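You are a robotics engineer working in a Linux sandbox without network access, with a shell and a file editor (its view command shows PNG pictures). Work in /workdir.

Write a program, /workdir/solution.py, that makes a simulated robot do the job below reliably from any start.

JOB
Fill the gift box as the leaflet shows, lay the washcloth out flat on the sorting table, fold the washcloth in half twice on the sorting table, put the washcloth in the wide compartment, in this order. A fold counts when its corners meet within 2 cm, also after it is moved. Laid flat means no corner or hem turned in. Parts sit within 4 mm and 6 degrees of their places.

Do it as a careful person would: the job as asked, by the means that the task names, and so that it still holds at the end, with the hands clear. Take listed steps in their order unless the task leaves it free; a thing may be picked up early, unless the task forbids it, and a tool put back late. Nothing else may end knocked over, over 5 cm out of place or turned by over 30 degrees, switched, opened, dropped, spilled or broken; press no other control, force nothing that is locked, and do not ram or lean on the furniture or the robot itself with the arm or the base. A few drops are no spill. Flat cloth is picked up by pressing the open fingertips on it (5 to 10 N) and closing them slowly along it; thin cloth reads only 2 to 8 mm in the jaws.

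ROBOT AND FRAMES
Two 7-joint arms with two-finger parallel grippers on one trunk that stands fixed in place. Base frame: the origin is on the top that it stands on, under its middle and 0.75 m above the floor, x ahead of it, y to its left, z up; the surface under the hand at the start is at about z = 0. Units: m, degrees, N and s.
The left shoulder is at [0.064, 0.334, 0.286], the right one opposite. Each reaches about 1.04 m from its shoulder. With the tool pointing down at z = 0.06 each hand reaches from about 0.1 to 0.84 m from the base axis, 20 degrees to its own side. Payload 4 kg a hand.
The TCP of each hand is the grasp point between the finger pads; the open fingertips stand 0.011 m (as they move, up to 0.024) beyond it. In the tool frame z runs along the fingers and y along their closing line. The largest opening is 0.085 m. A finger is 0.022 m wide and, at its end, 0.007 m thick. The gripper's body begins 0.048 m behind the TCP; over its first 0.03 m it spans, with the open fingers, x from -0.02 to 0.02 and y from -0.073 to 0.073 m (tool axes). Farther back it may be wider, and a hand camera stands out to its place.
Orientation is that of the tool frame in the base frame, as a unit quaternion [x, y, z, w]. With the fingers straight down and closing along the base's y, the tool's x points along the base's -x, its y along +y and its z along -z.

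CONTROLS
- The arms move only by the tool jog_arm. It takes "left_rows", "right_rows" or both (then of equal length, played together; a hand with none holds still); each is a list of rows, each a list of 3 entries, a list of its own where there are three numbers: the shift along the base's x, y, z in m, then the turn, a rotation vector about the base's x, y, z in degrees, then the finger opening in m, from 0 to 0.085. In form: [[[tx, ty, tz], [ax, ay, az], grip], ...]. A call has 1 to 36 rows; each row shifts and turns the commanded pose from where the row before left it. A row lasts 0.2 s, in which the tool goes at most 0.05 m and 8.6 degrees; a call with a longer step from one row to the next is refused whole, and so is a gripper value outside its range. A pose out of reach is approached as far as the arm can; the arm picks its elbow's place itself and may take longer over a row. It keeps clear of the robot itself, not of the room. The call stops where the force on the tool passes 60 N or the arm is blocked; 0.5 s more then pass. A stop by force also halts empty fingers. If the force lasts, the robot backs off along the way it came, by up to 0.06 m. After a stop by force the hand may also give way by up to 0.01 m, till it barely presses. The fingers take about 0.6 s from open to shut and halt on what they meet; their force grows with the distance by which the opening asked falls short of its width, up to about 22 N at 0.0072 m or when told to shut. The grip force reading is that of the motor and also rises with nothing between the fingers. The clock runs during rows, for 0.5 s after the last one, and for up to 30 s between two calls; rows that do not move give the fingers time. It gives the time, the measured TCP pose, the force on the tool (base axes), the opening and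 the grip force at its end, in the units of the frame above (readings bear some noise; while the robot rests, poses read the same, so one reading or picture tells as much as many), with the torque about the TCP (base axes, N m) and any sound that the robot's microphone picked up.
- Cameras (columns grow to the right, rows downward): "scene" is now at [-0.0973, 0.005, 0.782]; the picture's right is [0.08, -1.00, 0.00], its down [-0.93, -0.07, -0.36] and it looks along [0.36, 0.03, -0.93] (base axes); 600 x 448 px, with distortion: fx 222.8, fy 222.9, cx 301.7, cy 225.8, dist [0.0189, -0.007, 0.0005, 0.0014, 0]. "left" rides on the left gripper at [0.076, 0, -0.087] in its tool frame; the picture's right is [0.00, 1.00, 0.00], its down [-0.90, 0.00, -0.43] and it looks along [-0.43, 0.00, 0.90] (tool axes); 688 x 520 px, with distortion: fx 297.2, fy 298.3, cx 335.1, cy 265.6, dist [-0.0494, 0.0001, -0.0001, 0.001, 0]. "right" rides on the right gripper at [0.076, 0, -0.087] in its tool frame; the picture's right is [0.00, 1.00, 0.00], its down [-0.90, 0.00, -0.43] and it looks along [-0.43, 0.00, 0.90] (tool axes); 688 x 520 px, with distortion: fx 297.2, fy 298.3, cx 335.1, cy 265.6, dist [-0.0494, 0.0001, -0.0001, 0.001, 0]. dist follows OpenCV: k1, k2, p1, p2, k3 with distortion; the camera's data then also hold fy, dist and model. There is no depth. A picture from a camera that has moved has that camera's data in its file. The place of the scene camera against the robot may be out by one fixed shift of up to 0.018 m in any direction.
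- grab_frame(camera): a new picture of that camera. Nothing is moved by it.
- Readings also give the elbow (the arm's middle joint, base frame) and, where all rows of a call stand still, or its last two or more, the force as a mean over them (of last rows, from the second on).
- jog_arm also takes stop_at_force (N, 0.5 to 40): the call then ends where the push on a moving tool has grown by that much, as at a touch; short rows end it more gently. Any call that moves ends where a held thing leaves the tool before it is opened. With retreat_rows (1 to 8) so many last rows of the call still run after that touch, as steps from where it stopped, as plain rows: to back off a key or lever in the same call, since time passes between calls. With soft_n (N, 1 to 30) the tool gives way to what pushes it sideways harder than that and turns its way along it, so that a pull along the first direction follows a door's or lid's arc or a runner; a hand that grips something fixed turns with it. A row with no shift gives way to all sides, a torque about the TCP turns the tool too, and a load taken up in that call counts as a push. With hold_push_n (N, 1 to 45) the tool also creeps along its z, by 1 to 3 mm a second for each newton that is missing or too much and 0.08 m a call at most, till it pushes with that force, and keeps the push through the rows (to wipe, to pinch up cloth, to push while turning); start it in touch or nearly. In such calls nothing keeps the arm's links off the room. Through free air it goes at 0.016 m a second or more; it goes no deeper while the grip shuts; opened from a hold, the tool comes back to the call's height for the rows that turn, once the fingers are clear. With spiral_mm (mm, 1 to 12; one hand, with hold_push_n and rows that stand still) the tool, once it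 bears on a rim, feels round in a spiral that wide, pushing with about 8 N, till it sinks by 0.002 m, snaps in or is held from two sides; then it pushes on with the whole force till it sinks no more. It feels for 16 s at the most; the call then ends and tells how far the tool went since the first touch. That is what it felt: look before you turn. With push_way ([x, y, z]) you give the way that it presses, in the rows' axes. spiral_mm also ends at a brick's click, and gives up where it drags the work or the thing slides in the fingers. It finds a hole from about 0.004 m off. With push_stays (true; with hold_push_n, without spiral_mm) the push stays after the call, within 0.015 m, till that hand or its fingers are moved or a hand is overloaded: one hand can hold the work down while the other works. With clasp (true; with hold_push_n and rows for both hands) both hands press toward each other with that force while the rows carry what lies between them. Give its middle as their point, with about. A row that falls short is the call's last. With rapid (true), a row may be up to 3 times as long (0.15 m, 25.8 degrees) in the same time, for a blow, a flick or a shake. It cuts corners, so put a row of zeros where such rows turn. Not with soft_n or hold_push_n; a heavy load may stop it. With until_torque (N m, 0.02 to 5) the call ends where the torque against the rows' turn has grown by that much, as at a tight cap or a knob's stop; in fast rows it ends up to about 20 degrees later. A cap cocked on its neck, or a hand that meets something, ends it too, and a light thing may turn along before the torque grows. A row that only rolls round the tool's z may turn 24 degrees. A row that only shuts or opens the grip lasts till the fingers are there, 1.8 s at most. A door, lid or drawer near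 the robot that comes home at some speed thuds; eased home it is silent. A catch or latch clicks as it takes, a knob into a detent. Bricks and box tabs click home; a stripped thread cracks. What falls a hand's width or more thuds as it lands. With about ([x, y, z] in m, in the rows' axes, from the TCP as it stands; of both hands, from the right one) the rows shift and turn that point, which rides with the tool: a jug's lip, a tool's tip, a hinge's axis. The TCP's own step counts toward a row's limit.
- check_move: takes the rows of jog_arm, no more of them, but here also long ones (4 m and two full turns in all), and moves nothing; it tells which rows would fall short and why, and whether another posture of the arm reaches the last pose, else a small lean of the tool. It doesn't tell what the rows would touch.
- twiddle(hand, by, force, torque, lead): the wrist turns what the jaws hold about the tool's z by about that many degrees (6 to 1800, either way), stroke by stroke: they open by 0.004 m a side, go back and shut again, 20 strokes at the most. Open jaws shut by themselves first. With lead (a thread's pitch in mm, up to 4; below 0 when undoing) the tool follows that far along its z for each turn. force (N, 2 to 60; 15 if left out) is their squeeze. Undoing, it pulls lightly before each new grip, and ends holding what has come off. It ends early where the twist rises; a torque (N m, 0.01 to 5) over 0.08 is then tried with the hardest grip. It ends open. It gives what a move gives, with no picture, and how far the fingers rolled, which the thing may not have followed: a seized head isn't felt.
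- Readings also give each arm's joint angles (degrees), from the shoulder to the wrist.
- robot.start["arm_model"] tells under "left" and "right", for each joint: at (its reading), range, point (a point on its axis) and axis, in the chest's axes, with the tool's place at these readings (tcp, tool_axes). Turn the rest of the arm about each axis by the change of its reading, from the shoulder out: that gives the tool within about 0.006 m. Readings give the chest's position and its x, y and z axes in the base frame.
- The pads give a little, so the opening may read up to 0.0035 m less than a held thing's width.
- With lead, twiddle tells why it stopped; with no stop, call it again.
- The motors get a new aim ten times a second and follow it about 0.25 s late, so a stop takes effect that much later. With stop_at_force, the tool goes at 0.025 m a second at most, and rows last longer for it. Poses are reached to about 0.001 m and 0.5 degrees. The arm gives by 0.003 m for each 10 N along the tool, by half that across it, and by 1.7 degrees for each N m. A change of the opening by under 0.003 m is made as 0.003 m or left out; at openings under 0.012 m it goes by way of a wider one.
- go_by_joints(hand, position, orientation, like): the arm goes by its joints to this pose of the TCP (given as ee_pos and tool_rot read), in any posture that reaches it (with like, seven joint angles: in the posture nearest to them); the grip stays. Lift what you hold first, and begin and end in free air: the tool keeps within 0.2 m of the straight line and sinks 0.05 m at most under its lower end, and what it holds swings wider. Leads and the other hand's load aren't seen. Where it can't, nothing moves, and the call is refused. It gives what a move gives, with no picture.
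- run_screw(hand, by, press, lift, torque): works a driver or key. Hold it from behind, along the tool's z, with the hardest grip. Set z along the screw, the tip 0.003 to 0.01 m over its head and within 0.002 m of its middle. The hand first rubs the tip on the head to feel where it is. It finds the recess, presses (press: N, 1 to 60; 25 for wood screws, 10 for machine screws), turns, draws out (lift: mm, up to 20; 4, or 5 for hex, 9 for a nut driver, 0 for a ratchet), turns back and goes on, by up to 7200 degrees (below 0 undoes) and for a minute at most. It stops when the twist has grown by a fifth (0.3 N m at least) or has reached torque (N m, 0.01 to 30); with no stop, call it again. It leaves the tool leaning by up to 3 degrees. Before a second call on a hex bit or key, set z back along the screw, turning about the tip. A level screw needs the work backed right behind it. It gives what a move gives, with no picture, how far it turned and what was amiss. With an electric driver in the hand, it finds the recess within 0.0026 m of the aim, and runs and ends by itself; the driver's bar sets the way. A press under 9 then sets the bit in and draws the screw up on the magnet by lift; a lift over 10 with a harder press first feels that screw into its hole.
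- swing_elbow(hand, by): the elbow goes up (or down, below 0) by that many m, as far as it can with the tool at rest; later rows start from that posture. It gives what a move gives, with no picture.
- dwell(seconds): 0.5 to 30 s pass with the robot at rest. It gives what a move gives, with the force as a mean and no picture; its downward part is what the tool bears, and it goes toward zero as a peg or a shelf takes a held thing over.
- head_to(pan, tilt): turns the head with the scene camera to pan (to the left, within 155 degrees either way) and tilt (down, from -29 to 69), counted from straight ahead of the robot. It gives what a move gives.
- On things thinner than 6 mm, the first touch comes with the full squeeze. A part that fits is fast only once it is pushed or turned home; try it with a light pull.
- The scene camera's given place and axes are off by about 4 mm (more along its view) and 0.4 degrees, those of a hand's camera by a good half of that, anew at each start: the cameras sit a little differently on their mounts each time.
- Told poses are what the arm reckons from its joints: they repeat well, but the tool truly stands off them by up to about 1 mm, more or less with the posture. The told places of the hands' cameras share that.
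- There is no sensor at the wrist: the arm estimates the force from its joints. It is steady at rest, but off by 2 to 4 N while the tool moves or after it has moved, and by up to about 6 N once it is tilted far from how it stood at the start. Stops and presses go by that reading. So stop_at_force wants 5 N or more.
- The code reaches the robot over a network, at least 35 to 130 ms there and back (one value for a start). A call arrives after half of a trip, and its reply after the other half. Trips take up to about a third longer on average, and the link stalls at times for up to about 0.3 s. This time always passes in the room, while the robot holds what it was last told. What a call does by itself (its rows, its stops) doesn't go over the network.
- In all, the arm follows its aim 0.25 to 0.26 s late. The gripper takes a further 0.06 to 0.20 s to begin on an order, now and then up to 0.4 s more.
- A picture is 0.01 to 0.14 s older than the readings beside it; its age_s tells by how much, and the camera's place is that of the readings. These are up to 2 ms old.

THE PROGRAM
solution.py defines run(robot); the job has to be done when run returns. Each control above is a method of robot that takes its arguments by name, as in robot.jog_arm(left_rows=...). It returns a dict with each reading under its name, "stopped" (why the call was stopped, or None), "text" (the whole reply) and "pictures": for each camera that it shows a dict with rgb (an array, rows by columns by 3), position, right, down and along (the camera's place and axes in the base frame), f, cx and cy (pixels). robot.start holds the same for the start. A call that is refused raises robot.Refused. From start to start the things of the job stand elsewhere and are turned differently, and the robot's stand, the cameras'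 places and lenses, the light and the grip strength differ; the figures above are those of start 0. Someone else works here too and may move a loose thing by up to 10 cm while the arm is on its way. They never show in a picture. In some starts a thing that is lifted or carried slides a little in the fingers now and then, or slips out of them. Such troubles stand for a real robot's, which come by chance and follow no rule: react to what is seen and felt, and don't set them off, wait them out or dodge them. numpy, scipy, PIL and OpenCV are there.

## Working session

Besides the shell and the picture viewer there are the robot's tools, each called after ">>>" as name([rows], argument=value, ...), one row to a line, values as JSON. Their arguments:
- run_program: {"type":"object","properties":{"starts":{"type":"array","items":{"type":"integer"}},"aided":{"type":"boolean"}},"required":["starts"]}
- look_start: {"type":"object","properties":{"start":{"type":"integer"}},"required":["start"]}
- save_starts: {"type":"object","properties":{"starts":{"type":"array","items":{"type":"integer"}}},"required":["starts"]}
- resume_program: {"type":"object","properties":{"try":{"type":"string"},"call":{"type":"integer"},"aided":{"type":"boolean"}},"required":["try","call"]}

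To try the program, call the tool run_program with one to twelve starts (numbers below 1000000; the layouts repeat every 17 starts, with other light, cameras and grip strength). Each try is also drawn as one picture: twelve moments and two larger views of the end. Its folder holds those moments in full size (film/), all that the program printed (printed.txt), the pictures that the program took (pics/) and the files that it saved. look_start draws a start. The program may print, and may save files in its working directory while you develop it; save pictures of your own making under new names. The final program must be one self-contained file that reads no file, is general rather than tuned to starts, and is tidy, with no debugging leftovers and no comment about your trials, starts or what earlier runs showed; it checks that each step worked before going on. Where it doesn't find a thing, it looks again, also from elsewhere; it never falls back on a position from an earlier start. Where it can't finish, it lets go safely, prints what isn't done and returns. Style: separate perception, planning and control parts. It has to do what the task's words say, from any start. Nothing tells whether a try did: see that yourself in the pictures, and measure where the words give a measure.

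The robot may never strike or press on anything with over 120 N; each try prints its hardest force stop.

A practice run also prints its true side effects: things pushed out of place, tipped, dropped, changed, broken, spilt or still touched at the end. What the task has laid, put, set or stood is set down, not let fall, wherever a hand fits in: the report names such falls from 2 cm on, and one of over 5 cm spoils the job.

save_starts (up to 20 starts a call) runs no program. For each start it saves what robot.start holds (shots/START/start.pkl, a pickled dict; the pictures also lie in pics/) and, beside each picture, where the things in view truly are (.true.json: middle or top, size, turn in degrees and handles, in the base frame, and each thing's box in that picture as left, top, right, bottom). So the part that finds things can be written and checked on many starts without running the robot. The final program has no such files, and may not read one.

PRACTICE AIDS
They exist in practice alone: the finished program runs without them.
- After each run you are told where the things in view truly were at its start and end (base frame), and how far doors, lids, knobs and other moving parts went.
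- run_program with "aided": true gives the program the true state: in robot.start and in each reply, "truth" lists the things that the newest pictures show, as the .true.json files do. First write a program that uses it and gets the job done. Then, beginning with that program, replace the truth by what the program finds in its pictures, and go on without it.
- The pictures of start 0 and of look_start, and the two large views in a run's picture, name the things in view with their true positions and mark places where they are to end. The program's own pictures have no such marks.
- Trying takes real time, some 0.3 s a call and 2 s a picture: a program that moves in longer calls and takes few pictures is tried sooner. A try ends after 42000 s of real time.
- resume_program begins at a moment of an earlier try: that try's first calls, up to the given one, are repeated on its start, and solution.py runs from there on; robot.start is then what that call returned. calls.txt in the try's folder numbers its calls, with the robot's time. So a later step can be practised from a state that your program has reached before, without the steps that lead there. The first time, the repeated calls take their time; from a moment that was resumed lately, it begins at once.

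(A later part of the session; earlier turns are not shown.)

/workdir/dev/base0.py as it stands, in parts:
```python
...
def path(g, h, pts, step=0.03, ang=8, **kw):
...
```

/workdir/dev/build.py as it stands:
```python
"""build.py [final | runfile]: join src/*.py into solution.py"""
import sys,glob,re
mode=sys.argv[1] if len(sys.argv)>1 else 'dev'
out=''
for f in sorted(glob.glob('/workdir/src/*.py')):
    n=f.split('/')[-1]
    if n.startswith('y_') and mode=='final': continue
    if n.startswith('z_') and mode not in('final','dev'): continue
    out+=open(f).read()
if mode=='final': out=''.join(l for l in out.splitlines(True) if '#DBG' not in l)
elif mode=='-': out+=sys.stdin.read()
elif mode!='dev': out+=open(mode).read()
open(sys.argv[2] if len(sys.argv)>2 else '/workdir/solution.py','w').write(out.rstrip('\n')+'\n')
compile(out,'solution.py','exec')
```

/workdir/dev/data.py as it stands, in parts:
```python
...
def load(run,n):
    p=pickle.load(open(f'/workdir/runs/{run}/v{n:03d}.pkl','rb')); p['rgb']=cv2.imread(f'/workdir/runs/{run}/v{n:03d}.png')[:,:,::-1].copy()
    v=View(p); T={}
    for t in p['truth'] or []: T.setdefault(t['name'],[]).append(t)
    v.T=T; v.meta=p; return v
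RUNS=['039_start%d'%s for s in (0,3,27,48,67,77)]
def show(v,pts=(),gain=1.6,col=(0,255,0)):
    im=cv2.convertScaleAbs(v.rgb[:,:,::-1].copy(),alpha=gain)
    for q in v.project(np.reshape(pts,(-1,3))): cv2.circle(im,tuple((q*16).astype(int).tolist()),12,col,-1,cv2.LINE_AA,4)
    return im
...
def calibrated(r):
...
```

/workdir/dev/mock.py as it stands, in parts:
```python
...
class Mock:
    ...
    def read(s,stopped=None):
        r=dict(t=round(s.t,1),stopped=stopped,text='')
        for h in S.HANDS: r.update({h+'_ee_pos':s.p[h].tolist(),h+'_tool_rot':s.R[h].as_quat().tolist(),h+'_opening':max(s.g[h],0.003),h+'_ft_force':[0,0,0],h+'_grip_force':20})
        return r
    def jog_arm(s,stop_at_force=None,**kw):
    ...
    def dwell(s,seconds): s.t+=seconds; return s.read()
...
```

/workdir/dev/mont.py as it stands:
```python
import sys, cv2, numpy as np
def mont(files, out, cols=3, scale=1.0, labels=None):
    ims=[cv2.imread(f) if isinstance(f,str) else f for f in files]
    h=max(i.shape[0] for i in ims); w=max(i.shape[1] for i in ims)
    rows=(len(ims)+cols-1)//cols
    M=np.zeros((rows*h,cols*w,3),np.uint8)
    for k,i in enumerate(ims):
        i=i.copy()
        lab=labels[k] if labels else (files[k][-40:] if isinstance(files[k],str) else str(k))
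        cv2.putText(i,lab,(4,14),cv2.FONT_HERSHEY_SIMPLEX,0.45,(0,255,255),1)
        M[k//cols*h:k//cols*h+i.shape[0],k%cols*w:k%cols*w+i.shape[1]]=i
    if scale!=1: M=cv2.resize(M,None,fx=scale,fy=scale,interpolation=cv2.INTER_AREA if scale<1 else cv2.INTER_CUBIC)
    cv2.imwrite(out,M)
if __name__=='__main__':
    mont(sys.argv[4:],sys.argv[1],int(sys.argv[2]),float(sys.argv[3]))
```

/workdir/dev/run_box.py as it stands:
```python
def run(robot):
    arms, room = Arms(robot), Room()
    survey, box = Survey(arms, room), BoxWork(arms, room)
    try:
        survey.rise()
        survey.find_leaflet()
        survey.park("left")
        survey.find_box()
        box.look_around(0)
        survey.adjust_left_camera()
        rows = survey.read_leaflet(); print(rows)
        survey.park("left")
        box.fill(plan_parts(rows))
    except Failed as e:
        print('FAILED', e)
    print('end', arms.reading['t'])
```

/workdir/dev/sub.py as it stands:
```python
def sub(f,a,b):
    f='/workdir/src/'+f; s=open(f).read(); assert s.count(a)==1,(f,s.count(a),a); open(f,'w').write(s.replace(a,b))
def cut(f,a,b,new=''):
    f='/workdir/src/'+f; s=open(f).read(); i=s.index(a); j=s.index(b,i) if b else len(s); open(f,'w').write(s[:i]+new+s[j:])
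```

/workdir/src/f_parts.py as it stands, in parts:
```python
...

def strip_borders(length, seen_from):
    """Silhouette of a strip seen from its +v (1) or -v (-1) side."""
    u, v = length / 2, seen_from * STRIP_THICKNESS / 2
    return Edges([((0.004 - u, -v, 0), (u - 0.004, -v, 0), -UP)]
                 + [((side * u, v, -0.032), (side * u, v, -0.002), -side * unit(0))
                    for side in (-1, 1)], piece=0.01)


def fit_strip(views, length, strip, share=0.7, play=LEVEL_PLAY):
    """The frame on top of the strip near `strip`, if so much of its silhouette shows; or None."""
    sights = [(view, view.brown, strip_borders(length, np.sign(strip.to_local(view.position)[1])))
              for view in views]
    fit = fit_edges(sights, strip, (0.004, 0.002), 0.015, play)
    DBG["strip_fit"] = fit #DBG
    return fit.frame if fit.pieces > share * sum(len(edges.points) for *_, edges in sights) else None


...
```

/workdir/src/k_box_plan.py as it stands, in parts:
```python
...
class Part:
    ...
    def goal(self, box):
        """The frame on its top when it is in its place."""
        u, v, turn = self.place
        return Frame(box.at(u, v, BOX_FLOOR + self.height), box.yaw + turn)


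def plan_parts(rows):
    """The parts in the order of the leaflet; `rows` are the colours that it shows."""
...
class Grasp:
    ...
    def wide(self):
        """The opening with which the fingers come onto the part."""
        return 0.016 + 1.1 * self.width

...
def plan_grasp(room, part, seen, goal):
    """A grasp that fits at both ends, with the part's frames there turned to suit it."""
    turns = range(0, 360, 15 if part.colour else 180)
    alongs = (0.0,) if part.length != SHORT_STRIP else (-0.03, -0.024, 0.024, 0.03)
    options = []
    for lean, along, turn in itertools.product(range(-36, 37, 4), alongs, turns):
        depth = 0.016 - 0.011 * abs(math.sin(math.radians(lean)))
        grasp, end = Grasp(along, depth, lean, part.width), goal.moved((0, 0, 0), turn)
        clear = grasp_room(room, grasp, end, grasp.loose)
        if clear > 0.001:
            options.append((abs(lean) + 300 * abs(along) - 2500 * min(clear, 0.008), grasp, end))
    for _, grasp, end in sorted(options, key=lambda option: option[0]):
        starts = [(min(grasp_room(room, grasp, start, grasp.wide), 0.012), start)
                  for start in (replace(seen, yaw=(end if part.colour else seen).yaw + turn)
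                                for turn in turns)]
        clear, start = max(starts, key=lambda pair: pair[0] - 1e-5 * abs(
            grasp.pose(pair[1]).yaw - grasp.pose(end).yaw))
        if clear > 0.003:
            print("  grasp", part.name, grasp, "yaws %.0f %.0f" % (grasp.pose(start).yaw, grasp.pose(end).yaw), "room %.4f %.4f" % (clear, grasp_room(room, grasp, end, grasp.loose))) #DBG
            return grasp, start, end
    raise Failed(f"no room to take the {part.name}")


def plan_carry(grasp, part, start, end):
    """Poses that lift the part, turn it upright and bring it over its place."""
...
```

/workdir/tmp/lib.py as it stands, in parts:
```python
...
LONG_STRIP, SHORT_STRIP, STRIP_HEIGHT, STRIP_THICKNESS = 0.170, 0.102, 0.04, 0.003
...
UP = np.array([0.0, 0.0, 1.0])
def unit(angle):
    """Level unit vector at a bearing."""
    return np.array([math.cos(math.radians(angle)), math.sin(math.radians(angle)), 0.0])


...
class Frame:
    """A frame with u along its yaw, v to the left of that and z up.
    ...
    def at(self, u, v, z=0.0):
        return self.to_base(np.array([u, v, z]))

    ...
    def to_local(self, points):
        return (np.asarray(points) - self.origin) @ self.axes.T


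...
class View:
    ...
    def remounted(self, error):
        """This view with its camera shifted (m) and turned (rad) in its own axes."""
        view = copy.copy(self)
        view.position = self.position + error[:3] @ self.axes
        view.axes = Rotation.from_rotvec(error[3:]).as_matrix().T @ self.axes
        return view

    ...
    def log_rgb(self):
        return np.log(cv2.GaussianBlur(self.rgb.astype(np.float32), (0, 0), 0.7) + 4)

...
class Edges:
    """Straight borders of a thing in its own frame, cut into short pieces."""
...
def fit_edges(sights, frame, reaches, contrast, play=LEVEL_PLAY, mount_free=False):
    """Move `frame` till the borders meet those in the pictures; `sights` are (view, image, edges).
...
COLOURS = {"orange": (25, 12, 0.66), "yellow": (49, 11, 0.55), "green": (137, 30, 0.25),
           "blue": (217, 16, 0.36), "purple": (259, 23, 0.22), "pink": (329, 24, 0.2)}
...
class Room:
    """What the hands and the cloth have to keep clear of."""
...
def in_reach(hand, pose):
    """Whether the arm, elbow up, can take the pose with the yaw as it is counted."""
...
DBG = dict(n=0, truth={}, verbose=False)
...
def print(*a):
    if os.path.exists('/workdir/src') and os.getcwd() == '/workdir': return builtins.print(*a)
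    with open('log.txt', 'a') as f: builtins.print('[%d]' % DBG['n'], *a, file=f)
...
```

```bash
cd /workdir && sed -i 's/        return 0.016 + 1.1 \* self.width/        return 0.010 + 1.2 * self.width/; s/range(-36, 37, 4), alongs/range(-40, 41, 4), alongs/; s/(-0.03, -0.024, 0.024, 0.03)/(-0.032, -0.026, -0.02, 0.02, 0.026, 0.032)/' src/k_box_plan.py && cat > tmp/t.py <<'E'
exec(open('/workdir/dev/data.py').read())
V,B=calibrated(RUNS[1]); room=Room(); room.box=B; T=V[1].T
for c in COLOURS: room.jars[c]=np.array(T[c+' jar'][0]['centre'])+[0,0,.0335]
ps=plan_parts([['pink','yellow','green'],['purple','orange','blue']]); e=ps[0].goal(B); room.partitions.append(tuple(B.to_local([e.at(k*.085,0) for k in (-1,1)])))
for t in T['short strip']:
  seen=Frame(np.array(t['centre'])+[0,0,.02],t['yaw']); print(B.to_local(seen.origin)*1e3)
  for p in ps[1:3]:
    try: g,s,e=plan_grasp(room,p,seen,p.goal(B)); print([in_reach('right',q) for q in plan_carry(g,p,s,e)])
    except Failed as x: print(x)
E
python3 tmp/t.py
```

```text
[211.3  24.8  48. ]
  grasp short strip Grasp(along=-0.02, depth=0.010835812809355201, lean=28, width=0.003) yaws 135 45 room 0.0056 0.0084
[True, True, True, True, True]
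  grasp short strip Grasp(along=0.026, depth=0.015232678788814622, lean=-4, width=0.003) yaws 135 225 room 0.0091 0.0130
[True, True, True, True, True]
[212.1  75.   48. ]
  grasp short strip Grasp(along=0.02, depth=0.010835812809355201, lean=-28, width=0.003) yaws 315 225 room 0.0120 0.0084
[True, True, True, True, True]
  grasp short strip Grasp(along=0.026, depth=0.015232678788814622, lean=-4, width=0.003) yaws 315 225 room 0.0120 0.0130
[True, True, True, True, True]
```

```bash
cd /workdir && python3 dev/build.py dev/run_box.py
```

```text
(no output)
```

>>> run_program(starts=[0], aided=true)

```text
start 0: the program ran to its end; ended at 182 s after 133 calls; force stops 0; side effects: gift jar yellow on the floor; picture: runs/040_start0/film.png
truly, at the start (base frame, m): long strip middle [0.566, -0.481, 0.028], turned -45.0 degrees; short strip middle [0.495, -0.552, 0.028], turned -45.0 degrees; short strip middle [0.53, -0.516, 0.028], turned -45.0 degrees; pink jar middle [0.453, -0.598, 0.04], turned -7.0 degrees; yellow jar middle [0.417, -0.744, 0.037], turned 25.0 degrees; green jar middle [0.4, -0.544, 0.04], turned -32.0 degrees; purple jar middle [0.346, -0.598, 0.04], turned -107.0 degrees; orange jar middle [0.539, -0.68, 0.037], turned 95.0 degrees; blue jar middle [0.4, -0.651, 0.04], turned -82.0 degrees; washcloth middle [0.089, -0.157, 0.021], its own corners [[0.121, -0.195, 0.003], [0.082, -0.085, 0.005], [0.023, -0.172, 0.03], [0.092, -0.267, 0.003]], 28% lying open; sorting table top [0.362, -0.189, 0.0], turned -45.0 degrees; wide compartment top [0.365, -0.381, 0.01], turned -45.0 degrees; gift leaflet middle [0.389, -0.051, 0.133], turned -35.0 degrees; gift board middle [0.407, -0.499, 0.01], turned -45.0 degrees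; gift box middle [0.327, -0.419, 0.031], turned -45.0 degrees; teal t-shirt middle [0.606, -0.788, 0.037], its own corners (two of the hem, then the upper outer ends) [[0.662, -0.845, 0.002], [0.602, -0.801, 0.001], [0.638, -0.688, 0.001], [0.586, -0.885, 0.001]], the middle of its top edge [0.556, -0.72, 0.005], 19% lying open
truly, at the end (base frame, m): long strip middle [0.186, -0.436, 0.03], turned -45.0 degrees; short strip middle [0.207, -0.454, 0.057], turned -122.0 degrees; short strip middle [0.165, -0.415, 0.03], turned -137.0 degrees; pink jar middle [0.234, -0.46, 0.065], turned -21.0 degrees; yellow jar middle [-0.235, -0.894, -0.727], turned 128.0 degrees; green jar middle [0.323, -0.498, 0.04], turned -32.0 degrees; purple jar middle [0.27, -0.553, 0.04], turned -107.0 degrees; orange jar middle [0.529, -0.67, 0.034], turned 97.0 degrees; blue jar middle [0.324, -0.605, 0.04], turned -82.0 degrees; washcloth middle [0.089, -0.157, 0.021], its own corners [[0.121, -0.195, 0.003], [0.082, -0.085, 0.005], [0.023, -0.172, 0.03], [0.092, -0.267, 0.003]], 28% lying open; sorting table top [0.362, -0.189, 0.0], turned -45.0 degrees; wide compartment top [0.285, -0.335, 0.01], turned -45.0 degrees; teal t-shirt middle [0.606, -0.788, 0.037], its own corners (two of the hem, then the upper outer ends) [[0.662, -0.845, 0.002], [0.602, -0.801, 0.001], [0.638, -0.688, 0.001], [0.586, -0.885, 0.001]], the middle of its top edge [0.556, -0.72, 0.005], 19% lying open; right drawer of the table middle [0.451, -0.525, -0.095], slid to 0.0 (shut 0.0, open 0.31); gift board middle [0.329, -0.452, 0.01], turned -45.0 degrees; gift leaflet middle [0.389, -0.051, 0.133], turned -35.0 degrees
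truly, parts that move: right drawer of the table slides from 0 (shut) to 310 (open) mm: 0 at the start, 0 to 0 on the way, 0 at the end
```

```bash
cd /workdir; d=$(ls -d runs/* | tail -1); echo $d; cat $d/log.txt | cut -c1-230
```

```text
runs/040_start0
[5] box [0.529, -0.065, 0.0] -44.994996562147506 1.0 [-0.00139689  0.00162606  0.00306471  0.0022593   0.00516311 -0.00111092]
[8] [['pink', 'yellow', 'green'], ['purple', 'orange', 'blue']]
[8] long strip t 36.2
[9]   rough true-est ab[-0.4, 2.7, 0.0] yaw 0.2 tilt 0/0.0@45 22
[10]   fine true-est ab[-1.5, -0.5, 0.0] yaw 0.0 tilt 0/0.0@45 18
[10]   grasp long strip Grasp(along=0.0, depth=0.016, lean=0, width=0.003) yaws 135 135 room 0.0120 0.0243
[11]      settle [-0.2 -0.4  0.9] [ 0.02 -0.26 -0.12]
[11]      settle [ 0.3  0.5 -1. ] [0.03 0.36 0.35]
[11]   gripped 0.0029 [-0.2 -0.5  1.3] Grasp(along=np.float64(0.0005151495357363857), depth=np.float64(0.015883422375388985), lean=0.12363611092394086, width=0.003)
[12]   lifted true-est ab[-1.4, 0.5, 0.1] yaw -0.1 tilt 0/0.4@-83 op 0.0029
[12]      settle [ 0.8 -0.4  0.1] [ 0.26 -0.11  0.03]
[12]      settle [-0.4  0.3  0. ] [-0.26 -0.14  0.03]
[13]   above true-est ab[-1.6, -0.2, 0.1] yaw 0.0 tilt 1/0.5@-107 op 0.0029
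[13]   seated -0.0002 [-0.4  0.6  2.8] [-0.14, -0.03, 0.05] None []
[14]   placed true-est ab[-1.8, 0.7, -0.0] yaw -0.0 tilt 0/0.0@45
[14] short strip t 62.0
[15]   rough true-est ab[0.1, 3.2, 0.0] yaw 0.1 tilt 0/0.0@45 12
[16]   fine None 9
[17]   rough true-est ab[0.1, 3.3, 0.0] yaw -0.4 tilt 0/0.0@45 12
[18]   fine true-est ab[1.9, 3.1, 0.0] yaw 0.0 tilt 0/0.0@45 11
[18]   grasp short strip Grasp(along=0.026, depth=0.015232678788814622, lean=-4, width=0.003) yaws 135 45 room 0.0120 0.0130
[19]      settle [ 0.3  0.7 -0.3] [-0.1  -0.11  0.31]
[19]      settle [-0.5 -0.4 -0.3] [-0.09 -0.12 -0.2 ]
[19]   gripped 0.0032 [3.2 3.8 3.3] Grasp(along=np.float64(0.025893634611496866), depth=np.float64(0.014514311218644549), lean=-4.3623581027750875, width=0.003)
[20]   lifted true-est ab[1.7, -0.1, -0.3] yaw 0.2 tilt 0/0.1@40 op 0.0029
[20]      settle [ 0.3 -0.2 -0.1] [ 0.19 -0.02  0.08]
[20]      settle [-0.1  0.1  0. ] [-0.43 -0.03  0.05]
[21]   above true-est ab[-0.3, -1.3, 0.1] yaw 0.1 tilt 0/0.2@128 op 0.0029
[21]   seated 0.0180 [1.5 0.2 0.9] [-0.05, 0.2, -0.07] stopped in row 3 (right hand): the force on the tool changed by as much as was asked; the commanded pose now lies on the row's line, as far along as the tool got []
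[22]   placed true-est ab[-1.8, -1.4, -0.0] yaw -3.0 tilt 2/0.0@45
[22] short strip t 96.1
[23]   rough true-est ab[-4.1, 3.8, 0.0] yaw 0.1 tilt 0/0.0@45 12
[24]   fine true-est ab[-3.6, 3.1, 0.0] yaw 0.2 tilt 0/0.0@45 12
[24]   grasp short strip Grasp(along=-0.026, depth=0.016, lean=0, width=0.003) yaws 135 45 room 0.0047 0.0130
[25]      settle [ 0.3  0.2 -0.6] [-0.12  0.3  -0.15]
[25]      settle [0.1 0.5 0.4] [-0.19 -0.17 -0.15]
[25]   gripped 0.0029 [1.5 2.2 0.8] Grasp(along=np.float64(-0.025708241055150988), depth=np.float64(0.015283326630903128), lean=-0.2735873168658724, width=0.003)
[26]   lifted true-est ab[-3.2, 0.5, 0.3] yaw 0.3 tilt 0/0.5@96 op 0.0029
[26]      settle [ 0.7 -0.3  0.4] [-0.06 -0.12 -0.17]
[26]      settle [-1.1  0.6  0.1] [-0.06 -0.12  0.44]
[27]   above true-est ab[0.3, 3.8, 0.0] yaw -0.1 tilt 0/0.1@18 op 0.0029
[27]   seated 0.0337 [ 0.7 -1.1  1. ] [0.25, 0.15, -0.1] stopped in row 2 (right hand): the force on the tool changed by as much as was asked; the commanded pose now lies on the row's line, as far along as the tool got []
[28]   placed true-est ab[-1.1, 2.1, 24.0] yaw -0.0 tilt 26/0.0@45
[28] pink jar t 121.9
[29]   lid true-est ab[-1.6, -2.7, 0.7] yaw 0.0 tilt 0/6.0@-113 23
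[30]   lid true-est ab[-0.7, -1.5, 0.2] yaw 0.0 tilt 0/3.9@-99 46
[30]   grasp pink jar Grasp(along=0.0, depth=0.01446909588943928, lean=-8, width=0.037) yaws 270 270 room 0.0120 0.0081
[31]      settle [ 0.  -0.4  0.2] [ 0.05 -0.01  0.09]
[31]      settle [ 0.  -0.2 -0.1] [ 0.22 -0.01  0.09]
[31]   gripped 0.0376 [1.3 0.3 1.8] Grasp(along=np.float64(0.0008876652766177947), depth=np.float64(0.014216949833340861), lean=-8.430805439313973, width=0.037)
[32]   lifted true-est ab[-0.5, 0.7, -0.4] yaw 0.0 tilt 0/0.0@44 op 0.0376
[32]      settle [ 0.4 -0.5 -0.6] [ 0.07 -0.25  0.15]
[32]      settle [-0.   0.1  0.3] [-0.33 -0.15 -0.17]
[33]   above true-est ab[4.7, -4.2, 0.7] yaw 0.0 tilt 20/0.1@-92 op 0.0376
[33]   seated 0.0498 [3.4 0.1 1. ] [-0.06, 0.44, -0.02] stopped in row 1 (right hand): the force on the tool changed by as much as was asked; the commanded pose now lies on the row's line, as far along as the tool got []
[34]   placed true-est ab[19.6, -33.8, 21.5] yaw 0.0 tilt 53/0.0@45
[34] yellow jar t 148.4
[35]   lid None 42
[37]   lid None 42
[39]   lid None 42
[41]   lid None 42
[43]   lid None 42
[45]   lid None 42
[45] FAILED the yellow jar is not in sight
[45] end 181.4
```

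```bash
cd /workdir && d=runs/040_start0; python3 - <<'E'
import pickle,numpy as np
for n in range(1,46):
    p=pickle.load(open(f'/workdir/runs/040_start0/v{n:03d}.pkl','rb')); T={t['name']:t for t in p['truth'] or []}
    if n>20 and n<38: print(n,p['t'],*[(k[:8],T[k]['centre'],T[k]['tilt']) for k in ('gift box','yellow jar','pink jar') if k in T])
E
python3 dev/mont.py tmp/m.jpg 4 0.7 $d/v010.png $d/v013.png $d/v016.png $d/v018.png $d/v021.png $d/v022.png $d/v028.png $d/v032.png $d/v033.png $d/v034.png $d/v035.png $d/v036.png
```

```text
21 90.9 ('gift box', [0.326, -0.42, 0.031], 0) ('yellow j', [0.415, -0.744, 0.037], 12) ('pink jar', [0.453, -0.598, 0.04], 0)
22 96.1 ('gift box', [0.326, -0.42, 0.031], 0) ('yellow j', [0.415, -0.744, 0.037], 12) ('pink jar', [0.453, -0.598, 0.04], 0)
23 98.2 ('gift box', [0.326, -0.42, 0.031], 0) ('yellow j', [0.415, -0.744, 0.037], 12) ('pink jar', [0.453, -0.598, 0.04], 0)
24 100.2 ('gift box', [0.326, -0.42, 0.031], 0) ('yellow j', [0.415, -0.744, 0.037], 12) ('pink jar', [0.453, -0.598, 0.04], 0)
25 103.8 ('gift box', [0.326, -0.42, 0.031], 0) ('yellow j', [0.415, -0.744, 0.037], 12) ('pink jar', [0.453, -0.598, 0.04], 0)
26 110.7 ('gift box', [0.325, -0.421, 0.031], 0) ('yellow j', [0.414, -0.745, 0.037], 12) ('pink jar', [0.452, -0.599, 0.04], 0)
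27 117.3 ('gift box', [0.325, -0.421, 0.031], 0) ('yellow j', [0.414, -0.745, 0.037], 12) ('pink jar', [0.452, -0.599, 0.04], 0)
28 121.9 ('gift box', [0.327, -0.42, 0.031], 0) ('yellow j', [0.414, -0.745, 0.037], 12) ('pink jar', [0.452, -0.599, 0.04], 0)
29 123.8 ('gift box', [0.327, -0.42, 0.031], 0) ('yellow j', [0.414, -0.745, 0.037], 12) ('pink jar', [0.452, -0.599, 0.04], 0)
30 127.0 ('gift box', [0.327, -0.42, 0.031], 0) ('yellow j', [0.414, -0.745, 0.037], 12) ('pink jar', [0.452, -0.599, 0.04], 0)
31 132.0 ('gift box', [0.327, -0.42, 0.031], 0) ('yellow j', [0.414, -0.745, 0.037], 12) ('pink jar', [0.452, -0.599, 0.04], 0)
32 139.6 ('gift box', [0.327, -0.42, 0.031], 0) ('yellow j', [0.414, -0.745, 0.037], 12) ('pink jar', [0.452, -0.599, 0.122], 0)
33 144.6 ('gift box', [0.247, -0.373, 0.031], 0) ('yellow j', [-0.235, -0.894, -0.727], 90) ('pink jar', [0.244, -0.429, 0.095], 20)
34 148.4 ('gift box', [0.247, -0.374, 0.031], 0) ('yellow j', [-0.235, -0.894, -0.727], 90) ('pink jar', [0.234, -0.46, 0.065], 53)
35 155.1 ('yellow j', [-0.235, -0.894, -0.727], 90) ('pink jar', [0.234, -0.46, 0.065], 53)
36 157.1 ('gift box', [0.247, -0.374, 0.031], 0) ('yellow j', [-0.235, -0.894, -0.727], 90) ('pink jar', [0.234, -0.46, 0.065], 53)
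37 159.2 ('yellow j', [-0.235, -0.894, -0.727], 90) ('pink jar', [0.234, -0.46, 0.065], 53)
```

View /workdir/tmp/m.jpg

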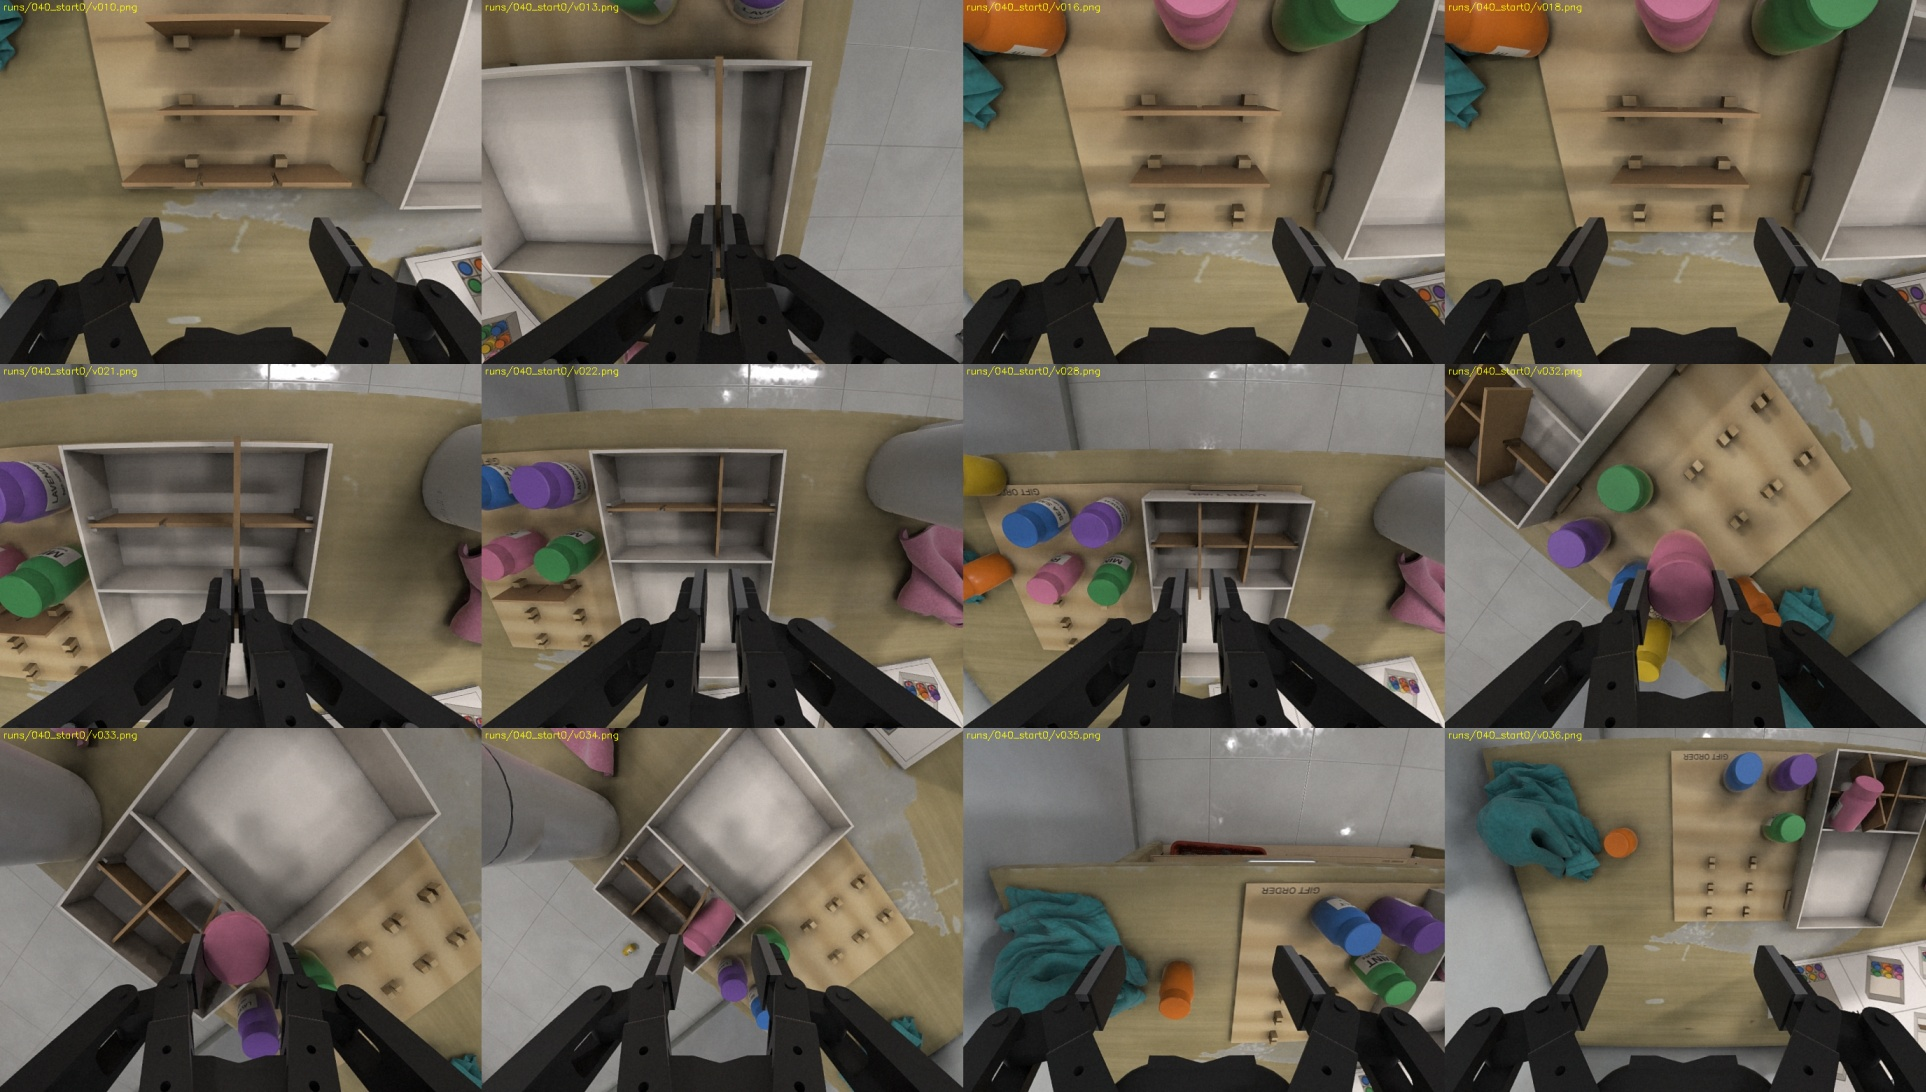

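```bash
cd /workdir && cat >> dev/data.py <<'E'
def seen(run,n):
    v=load(run,n); v.cast=v.meta['cast']; w=v.remounted(v.meta['mount']); return w
def gray(a,lo,hi): return cv2.cvtColor((np.clip((a-lo)/(hi-lo),0,1)*255).astype(np.uint8),cv2.COLOR_GRAY2BGR)
E
cat > tmp/t.py <<'E'
exec(open('/workdir/dev/data.py').read())
ims=[]
for n in (10,18):
    v=seen('040_start0',n); L=v.log_rgb
    for im in (show(v,gain=1.4),gray(v.brown,0.05,0.45),gray(L[...,0]-L[...,2],0.2,1.0)):
        ims.append(cv2.resize(im[20:320,150:530],None,fx=1.65,fy=1.65,interpolation=cv2.INTER_CUBIC))
mont(ims,'tmp/m.jpg',3)
E
python3 tmp/t.py; sed -n 30,36p runs/040_start0/calls.txt | cut -c1-400
```

```text
30 49.1 s jog_arm
31 51.0 s jog_arm
32 51.0 s grab_frame
33 53.9 s jog_arm
34 54.9 s jog_arm
35 55.8 s jog_arm
36 56.6 s jog_arm
```

View /workdir/tmp/m.jpg

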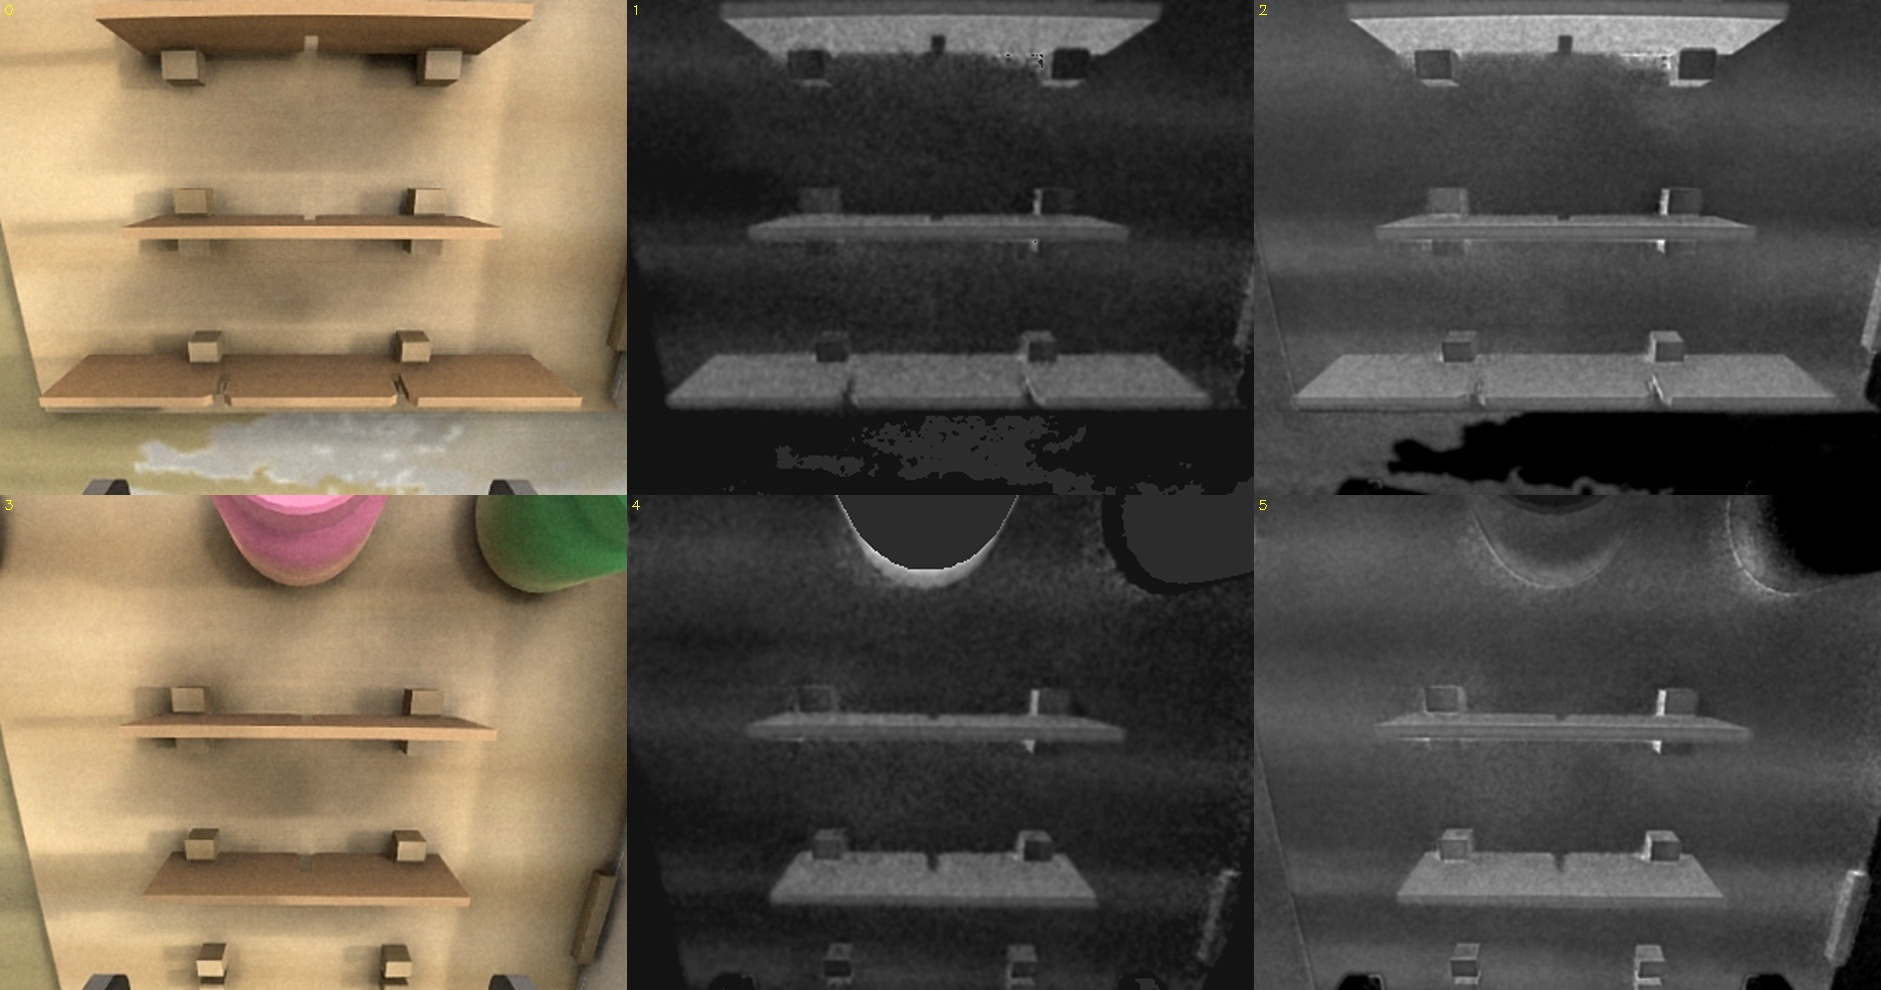

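```bash
cd /workdir && cat > tmp/ed.py <<'E'
import sys; sys.path.insert(0,'/workdir/dev')
from sub import *
cut('f_parts.py','def strip_borders','def fit_strip','''def strip_borders(length, seen_from):
    """Top and ends of the strip's face on its +v (1) or -v (-1) side."""
    u, v = length / 2, seen_from * STRIP_THICKNESS / 2
    return Edges([((0.004 - u, v, 0), (u - 0.004, v, 0), -UP)]
                 + [((side * u, v, -0.036), (side * u, v, -0.002), -side * unit(0))
                    for side in (-1, 1)], piece=0.008)


''')
sub('f_parts.py','''    sights = [(view, view.brown, strip_borders(length, np.sign(strip.to_local(view.position)[1])))
              for view in views]
    fit = fit_edges(sights, strip, (0.004, 0.002), 0.015, play)''','''    sights = [(view, view.brown - MIX * view.log_rgb[..., 1],
               strip_borders(length, np.sign(strip.to_local(view.position)[1]))) for view in views]
    fit = fit_edges(sights, strip, (0.005, 0.002, 0.001), 0.015, play)''')
E
python3 tmp/ed.py
cat > tmp/t.py <<'E'
exec(open('/workdir/dev/data.py').read())
cases=[(seen('040_start0',n),k) for n,k in ((9,0),(10,0),(10,2),(15,1),(15,2),(16,2),(18,2),(23,1),(24,1))]
for r in RUNS:
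    V,B=calibrated(r); cases+=[(V[1],0),(V[1],2),(V[8],0),(V[8],1),(V[2],2),(V[2],0)]
for MIX in (0,0.1,0.25,0.5):
    o=[]
    for v,k in cases:
        t=(v.T['long strip'][0] if k==0 else v.T['short strip'][k-1]); g=Frame(np.array(t['centre'])+[0.002,-0.001,.02],t['yaw']+1.5); ln=t['size'][0]
        fit_strip([v],ln,g); f=DBG['strip_fit']; o.append([*Frame(np.array(t['centre']),-45).to_local(f.frame.origin)[:2]*1e3,f.frame.yaw-t['yaw'],100*f.pieces/len(strip_borders(ln,1).points)])
    o=np.array(o); print(MIX); print(o.T[:,:27])
E
python3 tmp/t.py
cat > tmp/e.py <<'E'
def run(robot):
    r = robot.jog_arm(left_rows=[[[0,0,0.04],[0,0,0],0.085]]*3)
    p = np.array(robot.start['right_ee_pos']); R = Rotation.from_quat(robot.start['right_tool_rot'])
    def err(r): return np.round((np.array(r['right_ee_pos']) - p) * 1e3, 1).tolist(), np.round((Rotation.from_quat(r['right_tool_rot']) * R.inv()).as_rotvec(degrees=True), 2).tolist()
    moves = [([-.03,.03,-.03],[0,0,8],4), ([0,0,-.012],[0,0,0],3), ([-.03,.02,0],[0,0,-8],3), ([0,0,.02],[0,0,0],1),([0,0,-.02],[0,0,0],1), ([.001,0,0],[0,0,0],1), ([-.0005,0,0],[0,0,0],1), ([0,.001,0],[0,0,0],1), ([0,0,0],[.3,0,0],1), ([.03,-.02,0],[0,0,8],3), ([0,0,-.01],[0,0,0],2)]
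    for d, a, n in moves:
        r = robot.jog_arm(right_rows=[[d, a, 0.085]] * n); p = p + np.array(d) * n; R = Rotation.from_rotvec(np.array(a) * n, degrees=True) * R
        print(d, a, n, *err(r))
        for k in range(2): r2 = robot.dwell(seconds=0.5 + k); print('        ', *err(r2))
    print(r['text']); print(list(r))
E
python3 dev/build.py tmp/e.py
```

```text
0
[[  0.5  -5.5   1.1   1.9   0.7   0.1   0.3   1.6   1.    0.5   0.6  -0.1   0.9   2.1   2.1   0.1  -0.    0.2   1.9   2.1   2.1   0.2  -0.8  -0.3   1.6   2.1   2.1]
 [  0.1   3.6  -0.2  -0.4  -0.2  -0.   -0.2  -0.8  -0.1   0.7   0.    1.1  -0.3   0.7   0.7   0.4  -0.3   2.7   0.4   0.7   0.7   1.1  -0.8   1.6  -0.5   0.7   0.7]
 [ -0.1  -0.    0.    0.1   0.   -0.    0.   -0.1  -0.2  -0.4   0.1   0.5   0.    1.5   1.5   0.3  -0.1   0.5   0.2   1.5   1.5  -0.2   0.1   0.3   0.1   1.5   1.5]
 [100.   78.6 100.  100.  100.  100.  100.  100.  100.  100.  100.   53.6  75.    0.    0.  100.  100.   53.6  75.    0.    0.   92.9 100.   57.1  75.    0.    0. ]]
0.1
[[  0.4   0.3   1.2   1.9   0.7   0.1   0.3   1.7   1.1   0.2   0.3  -0.1   1.    2.1   2.1  -0.1  -0.    0.2   2.1   2.1   2.1  -0.3  -0.9  -0.2   1.7   2.1   2.1]
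 [ -0.4  -0.5  -0.3  -0.5  -0.8  -0.1  -0.2  -0.9  -0.1  -0.2  -0.4  -0.6  -0.3   0.7   0.7  -0.1  -0.5   0.9   0.4   0.7   0.7   0.   -1.1   0.2  -0.5   0.7   0.7]
 [ -0.4  -0.    0.    0.2  -0.1  -0.1   0.   -0.   -0.2  -0.2   0.   -0.1   0.1   1.5   1.5   0.2  -0.1  -0.1   0.2   1.5   1.5  -0.1   0.2  -0.    0.1   1.5   1.5]
 [100.   96.4 100.  100.  100.  100.  100.  100.  100.  100.  100.   64.3  75.    0.    0.   96.4 100.   64.3  75.    0.    0.  100.  100.   64.3  75.    0.    0. ]]
0.25
[[  0.5   0.3   1.2   1.8   0.8   0.1   0.3   1.7   1.1   0.2   0.2  -0.    1.    2.1   2.1  -0.2  -0.1   0.3   2.1   2.1   2.1  -0.4  -1.   -0.2   1.7   2.1   2.1]
 [ -0.8  -0.5  -0.3  -0.6  -0.9  -0.1  -0.2  -1.   -0.1  -0.4  -0.6  -0.7  -0.3   0.7   0.7  -0.2  -0.5   0.7   0.4   0.7   0.7  -0.3  -1.2  -0.   -0.5   0.7   0.7]
 [ -0.1  -0.    0.    0.1   0.1  -0.    0.   -0.   -0.2  -0.1   0.2  -0.1   0.1   1.5   1.5   0.1  -0.1  -0.    0.2   1.5   1.5   0.    0.1   0.1   0.2   1.5   1.5]
 [100.   96.4 100.  100.  100.  100.  100.  100.  100.  100.  100.   64.3  75.    0.    0.   96.4 100.   64.3  75.    0.    0.  100.  100.   64.3  75.    0.    0. ]]
0.5
[[  0.6   0.3   1.3   1.8   0.8   0.1   0.3   1.6   1.1   0.2   0.1  -0.    1.    2.1   2.1  -0.3  -0.1   0.3   2.2   2.1   2.1  -0.5  -1.   -0.1   1.8   2.1   2.1]
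 [ -0.9  -0.5  -0.3  -0.6  -1.   -0.1  -0.2  -1.   -0.1  -0.5  -0.7  -0.8  -0.3   0.7   0.7  -0.3  -0.5   0.7   0.4   0.7   0.7  -0.6  -1.3  -0.1  -0.5   0.7   0.7]
 [ -0.1  -0.    0.    0.1   0.2  -0.1   0.   -0.   -0.2  -0.1   0.2  -0.    0.1   1.5   1.5   0.1  -0.2   0.    0.2   1.5   1.5   0.2   0.2   0.1   0.2   1.5   1.5]
 [100.   96.4 100.  100.  100.  100.  100.  100.  100.  100.  100.   60.7  75.    0.    0.   92.9 100.   60.7  75.    0.    0.  100.  100.   60.7  75.    0.    0. ]]
```

>>> run_program(starts=[0], aided=true)

```text
start 0: the program crashed; ended at 1 s after 2 calls; force stops 0; side effects: none; picture: runs/041_start0/film.png
truly, at the start (base frame, m): long strip middle [0.566, -0.481, 0.028], turned -45.0 degrees; short strip middle [0.495, -0.552, 0.028], turned -45.0 degrees; short strip middle [0.53, -0.516, 0.028], turned -45.0 degrees; pink jar middle [0.453, -0.598, 0.04], turned -7.0 degrees; yellow jar middle [0.417, -0.744, 0.037], turned 25.0 degrees; green jar middle [0.4, -0.544, 0.04], turned -32.0 degrees; purple jar middle [0.346, -0.598, 0.04], turned -107.0 degrees; orange jar middle [0.539, -0.68, 0.037], turned 95.0 degrees; blue jar middle [0.4, -0.651, 0.04], turned -82.0 degrees; washcloth middle [0.089, -0.157, 0.021], its own corners [[0.121, -0.195, 0.003], [0.082, -0.085, 0.005], [0.023, -0.172, 0.03], [0.092, -0.267, 0.003]], 28% lying open; sorting table top [0.362, -0.189, 0.0], turned -45.0 degrees; wide compartment top [0.365, -0.381, 0.01], turned -45.0 degrees; gift leaflet middle [0.389, -0.051, 0.133], turned -35.0 degrees; gift board middle [0.407, -0.499, 0.01], turned -45.0 degrees; gift box middle [0.327, -0.419, 0.031], turned -45.0 degrees; teal t-shirt middle [0.606, -0.788, 0.037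], its own corners (two of the hem, then the upper outer ends) [[0.662, -0.845, 0.002], [0.602, -0.801, 0.001], [0.638, -0.688, 0.001], [0.586, -0.885, 0.001]], the middle of its top edge [0.556, -0.72, 0.005], 19% lying open
truly, at the end (base frame, m): long strip middle [0.566, -0.481, 0.028], turned -45.0 degrees; short strip middle [0.495, -0.552, 0.028], turned -45.0 degrees; short strip middle [0.53, -0.516, 0.028], turned -45.0 degrees; pink jar middle [0.453, -0.598, 0.04], turned -7.0 degrees; yellow jar middle [0.417, -0.744, 0.037], turned 25.0 degrees; green jar middle [0.4, -0.544, 0.04], turned -32.0 degrees; purple jar middle [0.346, -0.598, 0.04], turned -107.0 degrees; orange jar middle [0.539, -0.68, 0.037], turned 95.0 degrees; blue jar middle [0.4, -0.651, 0.04], turned -82.0 degrees; washcloth middle [0.089, -0.157, 0.021], its own corners [[0.121, -0.195, 0.003], [0.082, -0.085, 0.005], [0.023, -0.172, 0.03], [0.092, -0.267, 0.003]], 28% lying open; sorting table top [0.362, -0.189, 0.0], turned -45.0 degrees; wide compartment top [0.365, -0.381, 0.01], turned -45.0 degrees; gift leaflet middle [0.389, -0.051, 0.133], turned -35.0 degrees; gift board middle [0.407, -0.499, 0.01], turned -45.0 degrees; gift box middle [0.327, -0.419, 0.031], turned -45.0 degrees; teal t-shirt middle [0.606, -0.788, 0.037], its own corners (two of the hem, then the upper outer ends) [[0.662, -0.845, 0.002], [0.602, -0.801, 0.001], [0.638, -0.688, 0.001], [0.586, -0.885, 0.001]], the middle of its top edge [0.556, -0.72, 0.005], 19% lying open
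Traceback (most recent call last):
  File "solution.py", line 1926, in run
    r = robot.jog_arm(right_rows=[[d, a, 0.085]] * n); p = p + np.array(d) * n; R = Rotation.from_rotvec(np.array(a) * n, degrees=True) * R
Refused: row 1 steps farther than a row can; nothing moved
```

```bash
cd /workdir && d=$(ls -d runs/* | tail -1); cat $d/log.txt | cut -c1-330
```

```text
cat: runs/041_start0/log.txt: No such file or directory
```

```bash
cd /workdir && sed -i 's/MIX \* view/0.2 * view/' src/f_parts.py && sed -i 's/(\[-.03,.03,-.03\],\[0,0,8\],4)/([-.025,.025,-.025],[0,0,8],4)/' tmp/e.py && python3 dev/build.py tmp/e.py
```

```text
(no output)
```

>>> run_program(starts=[0], aided=true)

```text
start 0: the program ran to its end; ended at 48 s after 34 calls; force stops 0; side effects: none; picture: runs/042_start0/film.png
truly, at the start (base frame, m): long strip middle [0.566, -0.481, 0.028], turned -45.0 degrees; short strip middle [0.495, -0.552, 0.028], turned -45.0 degrees; short strip middle [0.53, -0.516, 0.028], turned -45.0 degrees; pink jar middle [0.453, -0.598, 0.04], turned -7.0 degrees; yellow jar middle [0.417, -0.744, 0.037], turned 25.0 degrees; green jar middle [0.4, -0.544, 0.04], turned -32.0 degrees; purple jar middle [0.346, -0.598, 0.04], turned -107.0 degrees; orange jar middle [0.539, -0.68, 0.037], turned 95.0 degrees; blue jar middle [0.4, -0.651, 0.04], turned -82.0 degrees; washcloth middle [0.089, -0.157, 0.021], its own corners [[0.121, -0.195, 0.003], [0.082, -0.085, 0.005], [0.023, -0.172, 0.03], [0.092, -0.267, 0.003]], 28% lying open; sorting table top [0.362, -0.189, 0.0], turned -45.0 degrees; wide compartment top [0.365, -0.381, 0.01], turned -45.0 degrees; gift leaflet middle [0.389, -0.051, 0.133], turned -35.0 degrees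; gift board middle [0.407, -0.499, 0.01], turned -45.0 degrees; gift box middle [0.327, -0.419, 0.031], turned -45.0 degrees; teal t-shirt middle [0.606, -0.788, 0.037], its own corners (two of the hem, then the upper outer ends) [[0.662, -0.845, 0.002], [0.602, -0.801, 0.001], [0.638, -0.688, 0.001], [0.586, -0.885, 0.001]], the middle of its top edge [0.556, -0.72, 0.005], 19% lying open
truly, at the end (base frame, m): long strip middle [0.566, -0.481, 0.028], turned -45.0 degrees; short strip middle [0.495, -0.552, 0.028], turned -45.0 degrees; short strip middle [0.53, -0.516, 0.028], turned -45.0 degrees; pink jar middle [0.453, -0.598, 0.04], turned -7.0 degrees; yellow jar middle [0.417, -0.744, 0.037], turned 25.0 degrees; green jar middle [0.4, -0.544, 0.04], turned -32.0 degrees; purple jar middle [0.346, -0.598, 0.04], turned -107.0 degrees; orange jar middle [0.539, -0.68, 0.037], turned 95.0 degrees; blue jar middle [0.4, -0.651, 0.04], turned -82.0 degrees; washcloth middle [0.089, -0.157, 0.021], its own corners [[0.121, -0.195, 0.003], [0.082, -0.085, 0.005], [0.023, -0.172, 0.03], [0.092, -0.267, 0.003]], 28% lying open; sorting table top [0.362, -0.189, 0.0], turned -45.0 degrees; wide compartment top [0.365, -0.381, 0.01], turned -45.0 degrees; gift box middle [0.327, -0.419, 0.031], turned -45.0 degrees; gift board middle [0.407, -0.499, 0.01], turned -45.0 degrees; gift leaflet middle [0.389, -0.051, 0.133], turned -35.0 degrees; teal t-shirt middle [0.606, -0.788, 0.037], its own corners (two of the hem, then the upper outer ends) [[0.662, -0.845, 0.002], [0.602, -0.801, 0.001], [0.638, -0.688, 0.001], [0.586, -0.885, 0.001]], the middle of its top edge [0.556, -0.72, 0.005], 19% lying open
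```

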